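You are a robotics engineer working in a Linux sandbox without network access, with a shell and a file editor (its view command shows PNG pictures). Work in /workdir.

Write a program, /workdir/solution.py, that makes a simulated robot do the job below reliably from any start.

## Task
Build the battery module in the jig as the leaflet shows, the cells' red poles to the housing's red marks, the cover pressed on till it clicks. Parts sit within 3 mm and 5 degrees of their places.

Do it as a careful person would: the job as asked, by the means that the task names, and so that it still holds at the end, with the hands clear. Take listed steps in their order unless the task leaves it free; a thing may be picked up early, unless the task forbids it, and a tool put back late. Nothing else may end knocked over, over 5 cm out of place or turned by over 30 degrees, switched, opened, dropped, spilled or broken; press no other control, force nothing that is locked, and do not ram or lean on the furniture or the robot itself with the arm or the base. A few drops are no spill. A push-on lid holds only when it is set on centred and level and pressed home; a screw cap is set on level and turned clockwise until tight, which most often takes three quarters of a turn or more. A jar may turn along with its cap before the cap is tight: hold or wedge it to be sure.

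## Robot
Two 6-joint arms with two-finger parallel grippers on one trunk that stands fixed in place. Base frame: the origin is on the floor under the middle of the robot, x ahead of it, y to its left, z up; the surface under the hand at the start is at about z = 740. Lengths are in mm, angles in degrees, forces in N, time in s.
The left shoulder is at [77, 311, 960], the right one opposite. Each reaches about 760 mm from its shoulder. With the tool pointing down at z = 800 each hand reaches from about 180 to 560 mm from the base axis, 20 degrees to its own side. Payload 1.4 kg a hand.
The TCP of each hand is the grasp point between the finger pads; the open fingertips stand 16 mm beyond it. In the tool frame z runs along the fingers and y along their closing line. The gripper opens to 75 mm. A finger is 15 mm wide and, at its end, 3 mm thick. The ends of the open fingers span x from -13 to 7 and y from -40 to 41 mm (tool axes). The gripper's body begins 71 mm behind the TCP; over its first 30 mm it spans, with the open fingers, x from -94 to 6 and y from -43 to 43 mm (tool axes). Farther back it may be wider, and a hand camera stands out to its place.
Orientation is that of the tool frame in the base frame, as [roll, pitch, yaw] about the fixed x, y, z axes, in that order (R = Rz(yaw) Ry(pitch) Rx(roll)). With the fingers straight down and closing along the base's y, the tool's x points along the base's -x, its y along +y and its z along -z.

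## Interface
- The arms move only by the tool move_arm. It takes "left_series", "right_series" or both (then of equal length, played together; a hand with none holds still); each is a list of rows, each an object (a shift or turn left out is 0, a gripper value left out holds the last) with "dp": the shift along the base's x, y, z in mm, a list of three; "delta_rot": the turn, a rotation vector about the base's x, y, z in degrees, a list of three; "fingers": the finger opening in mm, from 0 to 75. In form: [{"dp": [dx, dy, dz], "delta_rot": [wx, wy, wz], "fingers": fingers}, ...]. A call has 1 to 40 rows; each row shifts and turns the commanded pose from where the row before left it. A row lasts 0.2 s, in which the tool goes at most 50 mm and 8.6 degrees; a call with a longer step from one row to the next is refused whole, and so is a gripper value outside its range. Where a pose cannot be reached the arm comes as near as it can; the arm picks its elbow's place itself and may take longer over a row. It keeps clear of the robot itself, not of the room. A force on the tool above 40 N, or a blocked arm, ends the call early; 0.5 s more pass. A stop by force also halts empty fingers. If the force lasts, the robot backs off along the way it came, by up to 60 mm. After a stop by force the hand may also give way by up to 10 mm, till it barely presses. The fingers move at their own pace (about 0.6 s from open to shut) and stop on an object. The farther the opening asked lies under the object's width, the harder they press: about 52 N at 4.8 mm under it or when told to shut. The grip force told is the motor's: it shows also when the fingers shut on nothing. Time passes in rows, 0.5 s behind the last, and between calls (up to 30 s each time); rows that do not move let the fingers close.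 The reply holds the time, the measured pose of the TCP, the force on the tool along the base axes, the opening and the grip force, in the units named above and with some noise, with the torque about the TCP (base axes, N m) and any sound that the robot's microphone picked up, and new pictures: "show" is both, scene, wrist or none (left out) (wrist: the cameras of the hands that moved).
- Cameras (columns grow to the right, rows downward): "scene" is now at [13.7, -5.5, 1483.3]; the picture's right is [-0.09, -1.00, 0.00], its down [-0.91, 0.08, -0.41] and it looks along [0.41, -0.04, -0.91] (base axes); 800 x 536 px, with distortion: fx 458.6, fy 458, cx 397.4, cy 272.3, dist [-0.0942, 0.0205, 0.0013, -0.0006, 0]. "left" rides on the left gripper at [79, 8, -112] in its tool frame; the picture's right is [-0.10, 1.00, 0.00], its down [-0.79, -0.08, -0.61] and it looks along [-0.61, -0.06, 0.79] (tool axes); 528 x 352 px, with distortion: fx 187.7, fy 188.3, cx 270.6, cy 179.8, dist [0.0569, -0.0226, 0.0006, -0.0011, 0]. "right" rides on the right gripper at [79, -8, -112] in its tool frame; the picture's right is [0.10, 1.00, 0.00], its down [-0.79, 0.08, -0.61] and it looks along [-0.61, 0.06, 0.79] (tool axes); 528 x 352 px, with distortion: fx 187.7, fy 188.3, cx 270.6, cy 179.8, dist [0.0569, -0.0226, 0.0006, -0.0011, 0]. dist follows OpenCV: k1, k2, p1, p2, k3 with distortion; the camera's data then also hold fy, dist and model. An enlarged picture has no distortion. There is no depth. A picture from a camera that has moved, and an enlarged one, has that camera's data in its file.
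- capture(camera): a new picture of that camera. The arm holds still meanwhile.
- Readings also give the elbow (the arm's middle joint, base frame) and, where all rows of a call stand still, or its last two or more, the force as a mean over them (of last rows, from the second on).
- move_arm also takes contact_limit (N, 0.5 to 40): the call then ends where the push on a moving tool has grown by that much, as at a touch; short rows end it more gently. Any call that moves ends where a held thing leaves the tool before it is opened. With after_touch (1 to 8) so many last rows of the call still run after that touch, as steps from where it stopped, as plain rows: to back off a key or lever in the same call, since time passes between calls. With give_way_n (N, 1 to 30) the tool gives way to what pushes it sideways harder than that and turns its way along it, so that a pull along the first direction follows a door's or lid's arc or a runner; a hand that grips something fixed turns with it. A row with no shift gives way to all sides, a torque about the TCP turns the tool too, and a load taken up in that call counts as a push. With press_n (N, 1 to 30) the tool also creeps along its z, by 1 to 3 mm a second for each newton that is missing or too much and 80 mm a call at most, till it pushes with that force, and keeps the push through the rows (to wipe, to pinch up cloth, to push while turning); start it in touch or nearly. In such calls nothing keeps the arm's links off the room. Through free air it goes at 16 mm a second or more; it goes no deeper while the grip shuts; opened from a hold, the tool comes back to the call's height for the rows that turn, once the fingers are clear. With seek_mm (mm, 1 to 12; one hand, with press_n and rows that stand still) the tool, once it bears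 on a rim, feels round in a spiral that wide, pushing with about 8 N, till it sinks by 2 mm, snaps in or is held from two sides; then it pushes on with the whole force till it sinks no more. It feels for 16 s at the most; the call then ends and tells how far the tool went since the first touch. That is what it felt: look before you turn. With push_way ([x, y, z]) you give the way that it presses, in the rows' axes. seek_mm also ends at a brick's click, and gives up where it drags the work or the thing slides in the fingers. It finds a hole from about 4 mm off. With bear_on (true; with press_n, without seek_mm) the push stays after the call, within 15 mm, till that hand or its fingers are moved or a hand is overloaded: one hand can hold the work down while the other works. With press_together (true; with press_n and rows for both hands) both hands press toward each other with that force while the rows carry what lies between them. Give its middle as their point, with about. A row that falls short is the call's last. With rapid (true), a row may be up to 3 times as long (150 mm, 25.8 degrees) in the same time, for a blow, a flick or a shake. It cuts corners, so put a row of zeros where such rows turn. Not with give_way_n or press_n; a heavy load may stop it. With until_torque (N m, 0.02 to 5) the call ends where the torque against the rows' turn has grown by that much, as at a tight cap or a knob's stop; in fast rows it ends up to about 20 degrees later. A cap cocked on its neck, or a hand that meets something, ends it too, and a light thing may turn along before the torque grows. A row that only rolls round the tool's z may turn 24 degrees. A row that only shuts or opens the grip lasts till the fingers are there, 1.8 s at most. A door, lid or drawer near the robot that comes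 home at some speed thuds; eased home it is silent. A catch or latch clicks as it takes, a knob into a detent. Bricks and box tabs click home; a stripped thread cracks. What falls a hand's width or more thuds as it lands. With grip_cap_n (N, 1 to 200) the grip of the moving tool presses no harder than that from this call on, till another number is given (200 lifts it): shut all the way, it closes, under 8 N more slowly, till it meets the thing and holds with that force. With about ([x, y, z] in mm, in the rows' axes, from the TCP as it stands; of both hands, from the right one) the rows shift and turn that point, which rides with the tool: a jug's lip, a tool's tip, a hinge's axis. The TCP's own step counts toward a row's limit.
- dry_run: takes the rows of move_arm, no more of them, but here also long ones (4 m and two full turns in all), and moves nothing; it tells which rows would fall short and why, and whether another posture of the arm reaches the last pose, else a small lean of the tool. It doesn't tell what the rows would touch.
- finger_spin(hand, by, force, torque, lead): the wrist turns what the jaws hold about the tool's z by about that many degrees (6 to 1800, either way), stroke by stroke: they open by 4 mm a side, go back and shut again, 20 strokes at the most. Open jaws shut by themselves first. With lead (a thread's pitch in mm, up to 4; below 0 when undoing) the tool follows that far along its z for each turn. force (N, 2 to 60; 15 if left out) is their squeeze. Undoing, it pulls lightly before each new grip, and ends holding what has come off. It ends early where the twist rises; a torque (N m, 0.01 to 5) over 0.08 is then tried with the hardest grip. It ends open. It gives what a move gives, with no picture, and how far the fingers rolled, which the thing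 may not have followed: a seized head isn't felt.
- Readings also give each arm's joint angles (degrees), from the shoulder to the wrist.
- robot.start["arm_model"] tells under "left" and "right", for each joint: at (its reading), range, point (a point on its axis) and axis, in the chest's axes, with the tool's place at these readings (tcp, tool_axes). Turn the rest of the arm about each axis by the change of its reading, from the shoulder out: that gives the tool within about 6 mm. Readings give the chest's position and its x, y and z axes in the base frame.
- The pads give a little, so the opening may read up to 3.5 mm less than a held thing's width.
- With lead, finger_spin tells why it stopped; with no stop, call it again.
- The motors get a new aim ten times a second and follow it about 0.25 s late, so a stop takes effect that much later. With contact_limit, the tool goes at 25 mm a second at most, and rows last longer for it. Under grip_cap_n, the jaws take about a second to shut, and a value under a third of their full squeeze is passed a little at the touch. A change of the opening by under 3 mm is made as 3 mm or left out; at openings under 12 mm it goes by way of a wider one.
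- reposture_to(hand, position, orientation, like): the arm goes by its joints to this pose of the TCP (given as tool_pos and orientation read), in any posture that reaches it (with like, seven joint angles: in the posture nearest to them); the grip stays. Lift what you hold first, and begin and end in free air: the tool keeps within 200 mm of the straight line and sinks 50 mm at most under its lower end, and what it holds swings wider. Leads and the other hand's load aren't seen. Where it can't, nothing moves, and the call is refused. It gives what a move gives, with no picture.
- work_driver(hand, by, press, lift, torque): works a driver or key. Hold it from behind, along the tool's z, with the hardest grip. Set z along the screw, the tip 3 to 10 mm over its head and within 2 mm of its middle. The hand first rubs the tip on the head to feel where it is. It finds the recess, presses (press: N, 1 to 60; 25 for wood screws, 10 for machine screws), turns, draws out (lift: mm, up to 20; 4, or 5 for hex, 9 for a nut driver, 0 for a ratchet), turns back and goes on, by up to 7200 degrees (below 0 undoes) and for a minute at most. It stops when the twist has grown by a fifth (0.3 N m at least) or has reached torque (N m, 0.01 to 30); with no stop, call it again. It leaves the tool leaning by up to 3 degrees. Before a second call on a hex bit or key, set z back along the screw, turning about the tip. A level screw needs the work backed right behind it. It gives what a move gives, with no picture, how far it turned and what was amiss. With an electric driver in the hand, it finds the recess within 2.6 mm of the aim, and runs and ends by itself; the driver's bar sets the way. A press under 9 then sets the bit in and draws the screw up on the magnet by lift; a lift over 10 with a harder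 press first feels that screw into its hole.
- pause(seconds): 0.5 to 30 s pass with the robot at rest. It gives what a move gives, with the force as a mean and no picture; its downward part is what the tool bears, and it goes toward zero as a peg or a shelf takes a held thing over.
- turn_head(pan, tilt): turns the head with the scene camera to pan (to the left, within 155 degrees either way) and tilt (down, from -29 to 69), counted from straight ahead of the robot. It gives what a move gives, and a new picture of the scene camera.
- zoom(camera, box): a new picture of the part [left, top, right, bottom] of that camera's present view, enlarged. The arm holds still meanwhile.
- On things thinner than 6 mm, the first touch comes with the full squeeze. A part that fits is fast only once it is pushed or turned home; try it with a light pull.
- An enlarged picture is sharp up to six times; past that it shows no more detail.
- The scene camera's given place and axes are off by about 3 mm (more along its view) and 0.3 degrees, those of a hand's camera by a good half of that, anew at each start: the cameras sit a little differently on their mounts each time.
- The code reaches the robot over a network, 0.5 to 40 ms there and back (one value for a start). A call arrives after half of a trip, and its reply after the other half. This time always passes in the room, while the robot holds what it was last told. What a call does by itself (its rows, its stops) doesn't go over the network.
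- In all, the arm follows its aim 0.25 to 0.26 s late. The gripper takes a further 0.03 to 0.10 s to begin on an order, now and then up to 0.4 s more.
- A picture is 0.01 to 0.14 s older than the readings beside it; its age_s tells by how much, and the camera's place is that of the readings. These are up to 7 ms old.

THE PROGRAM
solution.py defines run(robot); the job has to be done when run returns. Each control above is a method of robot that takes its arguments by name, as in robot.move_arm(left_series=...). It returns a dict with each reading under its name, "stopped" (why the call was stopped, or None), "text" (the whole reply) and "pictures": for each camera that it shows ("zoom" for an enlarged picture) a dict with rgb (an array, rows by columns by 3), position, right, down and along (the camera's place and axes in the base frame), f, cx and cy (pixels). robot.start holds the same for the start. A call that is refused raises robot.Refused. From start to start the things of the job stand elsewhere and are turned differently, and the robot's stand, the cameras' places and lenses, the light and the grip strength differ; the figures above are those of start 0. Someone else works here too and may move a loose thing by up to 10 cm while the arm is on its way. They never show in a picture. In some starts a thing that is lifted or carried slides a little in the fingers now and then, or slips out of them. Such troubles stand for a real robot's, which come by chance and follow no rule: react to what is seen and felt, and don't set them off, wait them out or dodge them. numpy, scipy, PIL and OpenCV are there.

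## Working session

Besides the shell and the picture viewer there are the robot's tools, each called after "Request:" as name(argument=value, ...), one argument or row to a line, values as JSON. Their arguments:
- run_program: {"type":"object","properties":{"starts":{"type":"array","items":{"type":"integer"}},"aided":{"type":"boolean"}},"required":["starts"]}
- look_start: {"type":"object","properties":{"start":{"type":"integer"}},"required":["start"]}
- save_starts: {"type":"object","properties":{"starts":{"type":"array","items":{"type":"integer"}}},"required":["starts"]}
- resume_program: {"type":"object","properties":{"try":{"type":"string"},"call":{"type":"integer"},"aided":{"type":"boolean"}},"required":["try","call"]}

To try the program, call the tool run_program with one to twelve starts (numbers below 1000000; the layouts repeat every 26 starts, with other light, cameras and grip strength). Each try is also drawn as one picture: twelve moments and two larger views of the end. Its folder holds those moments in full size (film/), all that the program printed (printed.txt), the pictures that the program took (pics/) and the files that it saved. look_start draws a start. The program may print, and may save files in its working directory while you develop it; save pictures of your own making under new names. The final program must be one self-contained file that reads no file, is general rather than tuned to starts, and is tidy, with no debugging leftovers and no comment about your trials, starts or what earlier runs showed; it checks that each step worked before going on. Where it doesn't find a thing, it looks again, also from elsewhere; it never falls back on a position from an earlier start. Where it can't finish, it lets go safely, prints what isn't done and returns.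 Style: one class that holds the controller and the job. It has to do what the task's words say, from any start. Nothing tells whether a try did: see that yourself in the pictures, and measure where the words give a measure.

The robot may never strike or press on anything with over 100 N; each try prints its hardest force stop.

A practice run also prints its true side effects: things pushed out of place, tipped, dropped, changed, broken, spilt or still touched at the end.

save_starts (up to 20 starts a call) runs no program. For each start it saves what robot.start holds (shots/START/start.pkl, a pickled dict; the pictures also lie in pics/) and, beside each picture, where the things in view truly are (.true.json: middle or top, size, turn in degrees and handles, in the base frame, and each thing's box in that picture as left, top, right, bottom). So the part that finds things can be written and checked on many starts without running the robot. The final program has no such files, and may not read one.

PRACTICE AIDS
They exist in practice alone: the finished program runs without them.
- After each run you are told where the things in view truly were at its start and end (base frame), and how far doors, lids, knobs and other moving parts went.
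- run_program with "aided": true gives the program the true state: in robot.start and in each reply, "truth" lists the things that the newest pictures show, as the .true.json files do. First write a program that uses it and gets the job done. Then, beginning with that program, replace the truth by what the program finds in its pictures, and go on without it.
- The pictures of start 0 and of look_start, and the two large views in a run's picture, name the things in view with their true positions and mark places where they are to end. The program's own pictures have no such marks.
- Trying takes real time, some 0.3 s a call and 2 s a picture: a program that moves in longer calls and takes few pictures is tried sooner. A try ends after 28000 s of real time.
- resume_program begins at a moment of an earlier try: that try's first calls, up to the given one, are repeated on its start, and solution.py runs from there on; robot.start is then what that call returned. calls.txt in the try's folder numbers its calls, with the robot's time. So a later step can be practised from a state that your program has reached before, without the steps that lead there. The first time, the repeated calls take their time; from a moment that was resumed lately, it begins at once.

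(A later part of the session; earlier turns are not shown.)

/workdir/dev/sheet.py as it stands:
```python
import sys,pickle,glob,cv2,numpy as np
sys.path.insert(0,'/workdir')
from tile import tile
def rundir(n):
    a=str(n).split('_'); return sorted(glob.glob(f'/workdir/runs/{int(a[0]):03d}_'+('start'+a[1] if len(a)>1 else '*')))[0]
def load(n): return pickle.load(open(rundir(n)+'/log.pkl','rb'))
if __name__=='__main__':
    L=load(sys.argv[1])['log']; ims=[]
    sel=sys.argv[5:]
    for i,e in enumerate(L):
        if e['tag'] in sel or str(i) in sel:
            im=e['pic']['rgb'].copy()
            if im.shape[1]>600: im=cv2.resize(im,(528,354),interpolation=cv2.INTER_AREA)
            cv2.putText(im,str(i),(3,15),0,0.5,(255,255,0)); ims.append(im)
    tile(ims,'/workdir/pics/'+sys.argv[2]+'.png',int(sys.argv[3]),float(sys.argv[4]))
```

Request:
run_program(
  starts=[90,91,92,93,94,95,96,97,104,105],
  aided=true,
)

```text
start 90: the program ran to its end; ended at 874 s after 983 calls; force stops 0; side effects: none; picture: runs/044_start90/film.png
truly, at the start (base frame, mm): prismatic cell middle [514.0, 306.0, 783.0], turned -124.0 degrees; prismatic cell middle [418.0, 182.0, 783.0], turned -115.0 degrees; prismatic cell middle [529.0, 207.0, 783.0], turned -63.0 degrees; prismatic cell middle [533.0, 78.0, 783.0], turned -70.0 degrees; cell separator middle [620.0, 231.0, 777.0], turned -90.0 degrees; cell separator middle [620.0, 184.0, 777.0], turned -90.0 degrees; cell separator middle [620.0, 139.0, 777.0], turned -90.0 degrees; pole frame middle [616.0, -198.0, 746.0], turned -71.0 degrees; sense board middle [529.0, -245.0, 762.0], turned -90.0 degrees; bus bar middle [482.0, -228.0, 757.0], turned -97.0 degrees; bus bar middle [486.0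, -292.0, 757.0], turned -74.0 degrees; bus bar middle [482.0, -369.0, 757.0], turned -82.0 degrees; red terminal pillar middle [529.0, -330.0, 764.0], turned -90.0 degrees; black terminal pillar middle [529.0, -380.0, 764.0], turned -90.0 degrees; vented cover middle [675.0, -410.0, 777.0], turned -64.0 degrees; four-cell housing middle [515.0, -50.0, 799.0], turned -90.0 degrees
truly, at the end (base frame, mm): prismatic cell middle [516.0, -91.0, 795.0], turned 90.0 degrees; prismatic cell middle [516.0, -9.0, 795.0], turned -91.0 degrees; prismatic cell middle [516.0, -63.0, 795.0], turned -90.0 degrees; prismatic cell middle [516.0, -37.0, 795.0], turned 90.0 degrees; cell separator middle [705.0, 258.0, 742.0], turned -4.0 degrees; cell separator middle [620.0, 184.0, 777.0], turned -90.0 degrees; cell separator middle [620.0, 139.0, 777.0], turned -90.0 degrees; pole frame middle [616.0, -198.0, 746.0], turned -71.0 degrees; sense board middle [529.0, -245.0, 762.0], turned -90.0 degrees; bus bar middle [482.0, -228.0, 757.0], turned -97.0 degrees; bus bar middle [486.0, -292.0, 757.0], turned -74.0 degrees; bus bar middle [482.0, -369.0, 757.0], turned -82.0 degrees; red terminal pillar middle [529.0, -330.0, 764.0], turned -90.0 degrees; black terminal pillar middle [529.0, -380.0, 764.0], turned -90.0 degrees; vented cover middle [675.0, -410.0, 777.0], turned -64.0 degrees
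cell 1: the cell slipped out of the fingers
cell 1: the cell slipped out of the fingers
cell 4: the cell slipped out of the fingers

start 91: the program ran to its end; ended at 881 s after 1025 calls; force stops 0; side effects: none; picture: runs/044_start91/film.png
truly, at the start (base frame, mm): prismatic cell middle [399.0, 227.0, 783.0], turned -71.0 degrees; prismatic cell middle [515.0, 257.0, 783.0], turned -101.0 degrees; prismatic cell middle [522.0, 184.0, 783.0], turned -109.0 degrees; prismatic cell middle [423.0, 99.0, 783.0], turned -78.0 degrees; cell separator middle [620.0, 231.0, 777.0], turned -90.0 degrees; cell separator middle [620.0, 184.0, 777.0], turned -90.0 degrees; cell separator middle [620.0, 139.0, 777.0], turned -90.0 degrees; pole frame middle [608.0, -248.0, 746.0], turned -91.0 degrees; sense board middle [529.0, -245.0, 762.0], turned -90.0 degrees; bus bar middle [480.0, -223.0, 757.0], turned -92.0 degrees; bus bar middle [493.0, -302.0, 757.0], turned -98.0 degrees; bus bar middle [479.0, -367.0, 757.0], turned -90.0 degrees; red terminal pillar middle [529.0, -330.0, 764.0], turned -90.0 degrees; black terminal pillar middle [529.0, -380.0, 764.0], turned -90.0 degrees; vented cover middle [626.0, -404.0, 777.0], turned -81.0 degrees
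truly, at the end (base frame, mm): prismatic cell middle [515.0, -90.0, 795.0], turned 90.0 degrees; prismatic cell middle [515.0, -9.0, 795.0], turned -91.0 degrees; prismatic cell middle [515.0, -36.0, 795.0], turned 90.0 degrees; prismatic cell middle [515.0, -64.0, 795.0], turned -91.0 degrees; cell separator middle [620.0, 231.0, 777.0], turned -90.0 degrees; cell separator middle [620.0, 186.0, 777.0], turned -90.0 degrees; cell separator middle [630.0, 142.0, 777.0], turned -90.0 degrees; pole frame middle [608.0, -248.0, 746.0], turned -91.0 degrees; sense board middle [529.0, -245.0, 762.0], turned -90.0 degrees; bus bar middle [480.0, -223.0, 757.0], turned -92.0 degrees; bus bar middle [493.0, -302.0, 757.0], turned -98.0 degrees; bus bar middle [479.0, -367.0, 757.0], turned -90.0 degrees; red terminal pillar middle [529.0, -330.0, 764.0], turned -90.0 degrees; black terminal pillar middle [529.0, -380.0, 764.0], turned -90.0 degrees; vented cover middle [626.0, -404.0, 777.0], turned -81.0 degrees
cell 1: the cell slipped out of the fingers
cell 1: the cell slipped out of the fingers
cell 1: the cell slipped out of the fingers

start 92: the program ran to its end; ended at 986 s after 962 calls; force stops 0; side effects: wm can2 was dropped, not set down; wm can1 was dropped, not set down; picture: runs/044_start92/film.png
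truly, at the start (base frame, mm): prismatic cell middle [496.0, 274.0, 783.0], turned -116.0 degrees; prismatic cell middle [434.0, 214.0, 783.0], turned -69.0 degrees; prismatic cell middle [426.0, 148.0, 783.0], turned -108.0 degrees; prismatic cell middle [397.0, -6.0, 783.0], turned -110.0 degrees; cell separator middle [620.0, 231.0, 777.0], turned -90.0 degrees; cell separator middle [620.0, 184.0, 777.0], turned -90.0 degrees; cell separator middle [620.0, 139.0, 777.0], turned -90.0 degrees; pole frame middle [632.0, -203.0, 746.0], turned -81.0 degrees; sense board middle [529.0, -245.0, 762.0], turned -90.0 degrees; bus bar middle [479.0, -236.0, 757.0], turned -96.0 degrees; bus bar middle [486.0, -309.0, 757.0], turned -68.0 degrees; bus bar middle [479.0, -367.0, 757.0], turned -90.0 degrees; red terminal pillar middle [529.0, -330.0, 764.0], turned -90.0 degrees; black terminal pillar middle [529.0, -380.0, 764.0], turned -90.0 degrees; vented cover middle [617.0, -403.0, 777.0], turned -91.0 degrees; four-cell housing middle [515.0, -50.0, 799.0], turned -90.0 degrees
truly, at the end (base frame, mm): prismatic cell middle [516.0, -91.0, 795.0], turned 90.0 degrees; prismatic cell middle [516.0, -37.0, 795.0], turned 91.0 degrees; prismatic cell middle [516.0, -64.0, 795.0], turned -90.0 degrees; prismatic cell middle [516.0, -9.0, 795.0], turned -90.0 degrees; cell separator middle [620.0, 231.0, 777.0], turned -90.0 degrees; cell separator middle [620.0, 184.0, 777.0], turned -90.0 degrees; cell separator middle [620.0, 139.0, 777.0], turned -90.0 degrees; pole frame middle [632.0, -203.0, 746.0], turned -81.0 degrees; sense board middle [529.0, -245.0, 762.0], turned -90.0 degrees; bus bar middle [479.0, -236.0, 757.0], turned -96.0 degrees; bus bar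 middle [486.0, -309.0, 757.0], turned -68.0 degrees; bus bar middle [479.0, -367.0, 757.0], turned -90.0 degrees; red terminal pillar middle [529.0, -330.0, 764.0], turned -90.0 degrees; black terminal pillar middle [529.0, -380.0, 764.0], turned -90.0 degrees; vented cover middle [617.0, -403.0, 777.0], turned -91.0 degrees
cell 4: the cell slipped out of the fingers
cell 4: the cell slipped out of the fingers
cell 2: the cell slipped out of the fingers
cell 3: the cell is no longer where it was seen

start 93: the program ran to its end; ended at 937 s after 935 calls; force stops 0; side effects: none; picture: runs/044_start93/film.png
truly, at the start (base frame, mm): prismatic cell middle [462.0, 278.0, 783.0], turned -61.0 degrees; prismatic cell middle [506.0, 205.0, 783.0], turned -92.0 degrees; prismatic cell middle [414.0, 52.0, 783.0], turned -121.0 degrees; prismatic cell middle [512.0, 108.0, 783.0], turned -105.0 degrees; cell separator middle [620.0, 231.0, 777.0], turned -90.0 degrees; cell separator middle [620.0, 184.0, 777.0], turned -90.0 degrees; cell separator middle [620.0, 139.0, 777.0], turned -90.0 degrees; pole frame middle [648.0, -217.0, 746.0], turned -68.0 degrees; sense board middle [529.0, -245.0, 762.0], turned -90.0 degrees; bus bar middle [495.0, -233.0, 757.0], turned -91.0 degrees; bus bar middle [487.0, -302.0, 757.0], turned -73.0 degrees; bus bar middle [479.0, -368.0, 757.0], turned -84.0 degrees; red terminal pillar middle [529.0, -330.0, 764.0], turned -90.0 degrees; black terminal pillar middle [529.0, -380.0, 764.0], turned -90.0 degrees; vented cover middle [627.0, -388.0, 777.0], turned -107.0 degrees
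truly, at the end (base frame, mm): prismatic cell middle [516.0, -90.0, 795.0], turned 90.0 degrees; prismatic cell middle [515.0, -36.0, 795.0], turned 90.0 degrees; prismatic cell middle [515.0, -9.0, 795.0], turned -91.0 degrees; prismatic cell middle [644.0, 83.0, 756.0], turned -90.0 degrees; cell separator middle [620.0, 231.0, 777.0], turned -90.0 degrees; cell separator middle [620.0, 184.0, 777.0], turned -90.0 degrees; cell separator middle [620.0, 139.0, 777.0], turned -90.0 degrees; pole frame middle [648.0, -217.0, 746.0], turned -68.0 degrees; sense board middle [529.0, -245.0, 762.0], turned -90.0 degrees; bus bar middle [495.0, -233.0, 757.0], turned -91.0 degrees; bus bar middle [487.0, -302.0, 757.0], turned -73.0 degrees; bus bar middle [479.0, -368.0, 757.0], turned -84.0 degrees; red terminal pillar middle [529.0, -330.0, 764.0], turned -90.0 degrees; black terminal pillar middle [529.0, -380.0, 764.0], turned -90.0 degrees; vented cover middle [627.0, -388.0, 777.0], turned -107.0 degrees
cell 4: the cell slipped out of the fingers
cell 4: the cell slipped out of the fingers
cell 3: the cell is out of reach
cell 3: the cell is out of reach
cell 3: the cell is out of reach
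cell 3: the left hand's camera shows nothing to go by
MISSING cell
cell 3: no cell is in sight
MISSING cell
cell 3: no cell is in sight
Not done: cell 3, separator 1, separator 2, separator 3, frame, board, bar 1, bar 3, bar 2, red pillar, black pillar, cover

start 94: the program ran to its end; ended at 971 s after 1031 calls; force stops 0; side effects: none; picture: runs/044_start94/film.png
truly, at the start (base frame, mm): prismatic cell middle [362.0, 272.0, 783.0], turned -118.0 degrees; prismatic cell middle [486.0, 235.0, 783.0], turned -61.0 degrees; prismatic cell middle [421.0, 92.0, 783.0], turned -84.0 degrees; prismatic cell middle [406.0, 32.0, 783.0], turned -94.0 degrees; cell separator middle [620.0, 231.0, 777.0], turned -90.0 degrees; cell separator middle [620.0, 184.0, 777.0], turned -90.0 degrees; cell separator middle [620.0, 139.0, 777.0], turned -90.0 degrees; pole frame middle [639.0, -204.0, 746.0], turned -65.0 degrees; sense board middle [529.0, -245.0, 762.0], turned -90.0 degrees; bus bar middle [490.0, -219.0, 757.0], turned -97.0 degrees; bus bar middle [491.0, -281.0, 757.0], turned -82.0 degrees; bus bar middle [478.0, -360.0, 757.0], turned -89.0 degrees; red terminal pillar middle [529.0, -330.0, 764.0], turned -90.0 degrees; black terminal pillar middle [529.0, -380.0, 764.0], turned -90.0 degrees; vented cover middle [704.0, -401.0, 777.0], turned -80.0 degrees
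truly, at the end (base frame, mm): prismatic cell middle [516.0, -36.0, 795.0], turned 91.0 degrees; prismatic cell middle [516.0, -63.0, 795.0], turned -90.0 degrees; prismatic cell middle [516.0, -90.0, 795.0], turned 89.0 degrees; prismatic cell middle [516.0, -9.0, 795.0], turned -90.0 degrees; cell separator middle [620.0, 231.0, 777.0], turned -90.0 degrees; cell separator middle [620.0, 184.0, 777.0], turned -90.0 degrees; cell separator middle [620.0, 139.0, 777.0], turned -90.0 degrees; pole frame middle [639.0, -204.0, 746.0], turned -65.0 degrees; sense board middle [529.0, -245.0, 762.0], turned -90.0 degrees; bus bar middle [490.0, -219.0, 757.0], turned -97.0 degrees; bus bar middle [491.0, -281.0, 757.0], turned -82.0 degrees; bus bar middle [478.0, -360.0, 757.0], turned -89.0 degrees; red terminal pillar middle [529.0, -330.0, 764.0], turned -90.0 degrees; black terminal pillar middle [529.0, -380.0, 764.0], turned -90.0 degrees; vented cover middle [704.0, -401.0, 777.0], turned -80.0 degrees
cell 2: the cell slipped out of the fingers
cell 2: the cell slipped out of the fingers
cell 2: the cell slipped out of the fingers
cell 2: the cell slipped out of the fingers

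start 95: the program ran to its end; ended at 788 s after 834 calls; force stops 0; side effects: none; picture: runs/044_start95/film.png
truly, at the start (base frame, mm): prismatic cell middle [428.0, 265.0, 783.0], turned -86.0 degrees; prismatic cell middle [387.0, 199.0, 783.0], turned -127.0 degrees; prismatic cell middle [461.0, 204.0, 783.0], turned -112.0 degrees; prismatic cell middle [493.0, 112.0, 783.0], turned -100.0 degrees; cell separator middle [620.0, 231.0, 777.0], turned -90.0 degrees; cell separator middle [620.0, 184.0, 777.0], turned -90.0 degrees; cell separator middle [620.0, 139.0, 777.0], turned -90.0 degrees; pole frame middle [621.0, -265.0, 746.0], turned -92.0 degrees; sense board middle [529.0, -245.0, 762.0], turned -90.0 degrees; bus bar middle [489.0, -227.0, 757.0], turned -94.0 degrees; bus bar middle [493.0, -295.0, 757.0], turned -97.0 degrees; bus bar middle [493.0, -369.0, 757.0], turned -92.0 degrees; red terminal pillar middle [529.0, -330.0, 764.0], turned -90.0 degrees; black terminal pillar middle [529.0, -380.0, 764.0], turned -90.0 degrees; vented cover middle [631.0, -421.0, 777.0], turned -102.0 degrees
truly, at the end (base frame, mm): prismatic cell middle [194.0, -65.0, 751.0], turned 114.0 degrees; prismatic cell middle [516.0, -90.0, 795.0], turned 90.0 degrees; prismatic cell middle [516.0, -36.0, 795.0], turned 90.0 degrees; prismatic cell middle [515.0, -9.0, 795.0], turned -90.0 degrees; cell separator middle [620.0, 231.0, 777.0], turned -90.0 degrees; cell separator middle [620.0, 184.0, 777.0], turned -90.0 degrees; cell separator middle [620.0, 139.0, 777.0], turned -90.0 degrees; pole frame middle [621.0, -265.0, 746.0], turned -92.0 degrees; sense board middle [529.0, -245.0, 762.0], turned -90.0 degrees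; bus bar middle [489.0, -227.0, 757.0], turned -94.0 degrees; bus bar middle [493.0, -295.0, 757.0], turned -97.0 degrees; bus bar middle [493.0, -369.0, 757.0], turned -92.0 degrees; red terminal pillar middle [529.0, -330.0, 764.0], turned -90.0 degrees; black terminal pillar middle [529.0, -380.0, 764.0], turned -90.0 degrees; vented cover middle [631.0, -421.0, 777.0], turned -102.0 degrees
cell 3: the cell slipped out of the fingers
cell 3: the cell slipped out of the fingers
cell 3: the cell slipped out of the fingers
MISSING cell
cell 3: no cell is in sight
MISSING cell
cell 3: no cell is in sight
MISSING cell
cell 3: no cell is in sight
Not done: cell 3, separator 1, separator 2, separator 3, frame, board, bar 1, bar 3, bar 2, red pillar, black pillar, cover

start 96: the program ran to its end; ended at 745 s after 840 calls; force stops 0; side effects: none; picture: runs/044_start96/film.png
truly, at the start (base frame, mm): prismatic cell middle [431.0, 325.0, 783.0], turned -61.0 degrees; prismatic cell middle [427.0, 245.0, 783.0], turned -91.0 degrees; prismatic cell middle [448.0, 162.0, 783.0], turned -79.0 degrees; prismatic cell middle [419.0, 67.0, 783.0], turned -62.0 degrees; cell separator middle [620.0, 231.0, 777.0], turned -90.0 degrees; cell separator middle [620.0, 184.0, 777.0], turned -90.0 degrees; cell separator middle [620.0, 139.0, 777.0], turned -90.0 degrees; pole frame middle [644.0, -208.0, 746.0], turned -95.0 degrees; sense board middle [529.0, -245.0, 762.0], turned -90.0 degrees; bus bar middle [481.0, -228.0, 757.0], turned -88.0 degrees; bus bar middle [483.0, -302.0, 757.0], turned -101.0 degrees; bus bar middle [494.0, -373.0, 757.0], turned -94.0 degrees; red terminal pillar middle [529.0, -330.0, 764.0], turned -90.0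 degrees; black terminal pillar middle [529.0, -380.0, 764.0], turned -90.0 degrees; vented cover middle [651.0, -382.0, 777.0], turned -106.0 degrees
truly, at the end (base frame, mm): prismatic cell middle [514.0, -37.0, 795.0], turned 90.0 degrees; prismatic cell middle [515.0, -90.0, 795.0], turned 89.0 degrees; prismatic cell middle [515.0, -64.0, 795.0], turned -91.0 degrees; prismatic cell middle [515.0, -10.0, 795.0], turned -90.0 degrees; cell separator middle [620.0, 231.0, 777.0], turned -90.0 degrees; cell separator middle [620.0, 184.0, 777.0], turned -90.0 degrees; cell separator middle [620.0, 139.0, 777.0], turned -90.0 degrees; pole frame middle [644.0, -208.0, 746.0], turned -95.0 degrees; sense board middle [529.0, -245.0, 762.0], turned -90.0 degrees; bus bar middle [481.0, -228.0, 757.0], turned -88.0 degrees; bus bar middle [483.0, -302.0, 757.0], turned -101.0 degrees; bus bar middle [494.0, -373.0, 757.0], turned -94.0 degrees; red terminal pillar middle [529.0, -330.0, 764.0], turned -90.0 degrees; black terminal pillar middle [529.0, -380.0, 764.0], turned -90.0 degrees; vented cover middle [651.0, -382.0, 777.0], turned -106.0 degrees
cell 4: the cell slipped out of the fingers
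cell 3: the cell slipped out of the fingers

start 97: the program ran to its end; ended at 859 s after 926 calls; force stops 0; side effects: wm can2 was dropped, not set down; wm can1 was dropped, not set down; picture: runs/044_start97/film.png
truly, at the start (base frame, mm): prismatic cell middle [504.0, 286.0, 783.0], turned -87.0 degrees; prismatic cell middle [466.0, 214.0, 783.0], turned -100.0 degrees; prismatic cell middle [396.0, 130.0, 783.0], turned -83.0 degrees; prismatic cell middle [463.0, 81.0, 783.0], turned -80.0 degrees; cell separator middle [620.0, 231.0, 777.0], turned -90.0 degrees; cell separator middle [620.0, 184.0, 777.0], turned -90.0 degrees; cell separator middle [620.0, 139.0, 777.0], turned -90.0 degrees; pole frame middle [644.0, -139.0, 746.0], turned -107.0 degrees; sense board middle [529.0, -245.0, 762.0], turned -90.0 degrees; bus bar middle [481.0, -225.0, 757.0], turned -91.0 degrees; bus bar middle [489.0, -310.0, 757.0], turned -93.0 degrees; bus bar middle [479.0, -367.0, 757.0], turned -90.0 degrees; red terminal pillar middle [529.0, -330.0, 764.0], turned -90.0 degrees; black terminal pillar middle [529.0, -380.0, 764.0], turned -90.0 degrees; vented cover middle [621.0, -385.0, 777.0], turned -120.0 degrees
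truly, at the end (base frame, mm): prismatic cell middle [515.0, -91.0, 795.0], turned 90.0 degrees; prismatic cell middle [515.0, -37.0, 795.0], turned 90.0 degrees; prismatic cell middle [515.0, -64.0, 795.0], turned -90.0 degrees; prismatic cell middle [515.0, -10.0, 795.0], turned -90.0 degrees; cell separator middle [620.0, 231.0, 777.0], turned -90.0 degrees; cell separator middle [620.0, 184.0, 777.0], turned -90.0 degrees; cell separator middle [620.0, 139.0, 777.0], turned -90.0 degrees; pole frame middle [644.0, -139.0, 746.0], turned -107.0 degrees; sense board middle [529.0, -245.0, 762.0], turned -90.0 degrees; bus bar middle [481.0, -225.0, 757.0], turned -91.0 degrees; bus bar middle [489.0, -310.0, 757.0], turned -93.0 degrees; bus bar middle [479.0, -367.0, 757.0], turned -90.0 degrees; red terminal pillar middle [529.0, -330.0, 764.0], turned -90.0 degrees; black terminal pillar middle [529.0, -380.0, 764.0], turned -90.0 degrees; vented cover middle [621.0, -385.0, 777.0], turned -120.0 degrees
cell 4: the cell slipped out of the fingers
cell 4: the cell slipped out of the fingers
cell 2: the cell slipped out of the fingers

start 104: the program ran to its end; ended at 757 s after 949 calls; force stops 0; side effects: none; picture: runs/044_start104/film.png
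truly, at the start (base frame, mm): prismatic cell middle [519.0, 278.0, 783.0], turned -116.0 degrees; prismatic cell middle [395.0, 202.0, 783.0], turned -117.0 degrees; prismatic cell middle [371.0, 62.0, 783.0], turned -69.0 degrees; prismatic cell middle [461.0, 120.0, 783.0], turned -109.0 degrees; cell separator middle [620.0, 231.0, 777.0], turned -90.0 degrees; cell separator middle [620.0, 184.0, 777.0], turned -90.0 degrees; cell separator middle [620.0, 139.0, 777.0], turned -90.0 degrees; pole frame middle [630.0, -196.0, 746.0], turned -92.0 degrees; sense board middle [529.0, -245.0, 762.0], turned -90.0 degrees; bus bar middle [490.0, -237.0, 757.0], turned -91.0 degrees; bus bar middle [479.0, -295.0, 757.0], turned -90.0 degrees; bus bar middle [482.0, -361.0, 757.0], turned -93.0 degrees; red terminal pillar middle [529.0, -330.0, 764.0], turned -90.0 degrees; black terminal pillar middle [529.0, -380.0, 764.0], turned -90.0 degrees; vented cover middle [693.0, -406.0, 777.0], turned -74.0 degrees
truly, at the end (base frame, mm): prismatic cell middle [516.0, -90.0, 795.0], turned 90.0 degrees; prismatic cell middle [515.0, -9.0, 795.0], turned -90.0 degrees; prismatic cell middle [516.0, -36.0, 795.0], turned 91.0 degrees; prismatic cell middle [516.0, -64.0, 795.0], turned -90.0 degrees; cell separator middle [620.0, 231.0, 777.0], turned -90.0 degrees; cell separator middle [620.0, 184.0, 777.0], turned -90.0 degrees; cell separator middle [620.0, 139.0, 777.0], turned -90.0 degrees; pole frame middle [630.0, -196.0, 746.0], turned -92.0 degrees; sense board middle [529.0, -245.0, 762.0], turned -90.0 degrees; bus bar middle [490.0, -237.0, 757.0], turned -91.0 degrees; bus bar middle [479.0, -295.0, 757.0], turned -90.0 degrees; bus bar middle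 [482.0, -361.0, 757.0], turned -93.0 degrees; red terminal pillar middle [529.0, -330.0, 764.0], turned -90.0 degrees; black terminal pillar middle [529.0, -380.0, 764.0], turned -90.0 degrees; vented cover middle [693.0, -406.0, 777.0], turned -74.0 degrees
cell 1: the cell slipped out of the fingers

start 105: the program ran to its end; ended at 1078 s after 1170 calls; force stops 0; side effects: none; picture: runs/044_start105/film.png
truly, at the start (base frame, mm): prismatic cell middle [392.0, 166.0, 783.0], turned -67.0 degrees; prismatic cell middle [470.0, 215.0, 783.0], turned -82.0 degrees; prismatic cell middle [501.0, 146.0, 783.0], turned -83.0 degrees; prismatic cell middle [390.0, 14.0, 783.0], turned -122.0 degrees; cell separator middle [620.0, 231.0, 777.0], turned -90.0 degrees; cell separator middle [620.0, 184.0, 777.0], turned -90.0 degrees; cell separator middle [620.0, 139.0, 777.0], turned -90.0 degrees; pole frame middle [625.0, -158.0, 746.0], turned -93.0 degrees; sense board middle [529.0, -245.0, 762.0], turned -90.0 degrees; bus bar middle [495.0, -229.0, 757.0], turned -98.0 degrees; bus bar middle [479.0, -295.0, 757.0], turned -90.0 degrees; bus bar middle [489.0, -361.0, 757.0], turned -109.0 degrees; red terminal pillar middle [529.0, -330.0, 764.0], turned -90.0 degrees; black terminal pillar middle [529.0, -380.0, 764.0], turned -90.0 degrees; vented cover middle [753.0, -309.0, 777.0], turned -65.0 degrees
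truly, at the end (base frame, mm): prismatic cell middle [516.0, -10.0, 795.0], turned -90.0 degrees; prismatic cell middle [515.0, -36.0, 795.0], turned 90.0 degrees; prismatic cell middle [516.0, -91.0, 795.0], turned 89.0 degrees; prismatic cell middle [516.0, -64.0, 795.0], turned -90.0 degrees; cell separator middle [620.0, 231.0, 777.0], turned -90.0 degrees; cell separator middle [620.0, 184.0, 777.0], turned -90.0 degrees; cell separator middle [620.0, 139.0, 777.0], turned -90.0 degrees; pole frame middle [625.0, -158.0, 746.0], turned -93.0 degrees; sense board middle [529.0, -245.0, 762.0], turned -90.0 degrees; bus bar middle [495.0, -229.0, 757.0], turned -98.0 degrees; bus bar middle [479.0, -295.0, 757.0], turned -90.0 degrees; bus bar middle [489.0, -361.0, 757.0], turned -109.0 degrees; red terminal pillar middle [529.0, -330.0, 764.0], turned -90.0 degrees; black terminal pillar middle [529.0, -380.0, 764.0], turned -90.0 degrees; vented cover middle [753.0, -309.0, 777.0], turned -65.0 degrees
cell 1: the cell slipped out of the fingers
cell 2: the cell slipped out of the fingers
cell 3: a cell is no longer where it was seen
cell 3: the cell slipped out of the fingers
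```

```bash
cd /workdir && ls && ls runs | tail -20 && du -sh runs && wc -l src/*.py && cat mk.py
```

```text
dev
final_v1.py
l.sh
m.sh
mk.py
n.sh
pics
runs
shots
solution.py
src
src_v1
src_v2
start0
tile.py
v.py
041_start82
041_start83
041_start84
041_start85
041_start86
041_start87
041_start88
041_start89
042_start81
043_start79
044_start104
044_start105
044_start90
044_start91
044_start92
044_start93
044_start94
044_start95
044_start96
044_start97
14G	runs
  160 src/a_geom.py
  129 src/b_models.py
  448 src/c_vision.py
  172 src/d_arm.py
   85 src/e_plan.py
  817 src/f_job.py
 1811 total
"""mk.py final | dev [until=label] [from=RUN_START:label] [keep=0]"""
import sys,glob,base64,zlib,re
sys.path.insert(0,'/workdir/dev')
from sheet import rundir
src='\n\n'.join(open(f).read() for f in sorted(glob.glob('/workdir/src/[a-f]_*.py')))
if sys.argv[1]=='final': src=re.sub(r'(?m)^ *print\("   .*\n','',src)
else:
    o=dict(a.split('=') for a in sys.argv[2:]); res=''
    if 'from' in o:
        r,l=o['from'].split(':'); res=base64.b64encode(zlib.compress(open(rundir(r)+'/state_%s.pkl'%l.replace(' ',''),'rb').read())).decode()
        print(rundir(r),[x for x in open(rundir(r)+'/log.txt') if x.startswith('== '+l)])
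    src+=open('/workdir/dev/hook.py').read()+'UNTIL=%r\nKEEP=%s\nRESUME=%r\n'%(o.get('until'),o.get('keep',1),res)
    if 'extra' in o: src+=open(o['extra']).read()
compile(src,'s','exec'); open('/workdir/solution.py','w').write(src)
import os; os.system('python /workdir/dev/lint.py /workdir/solution.py')
```

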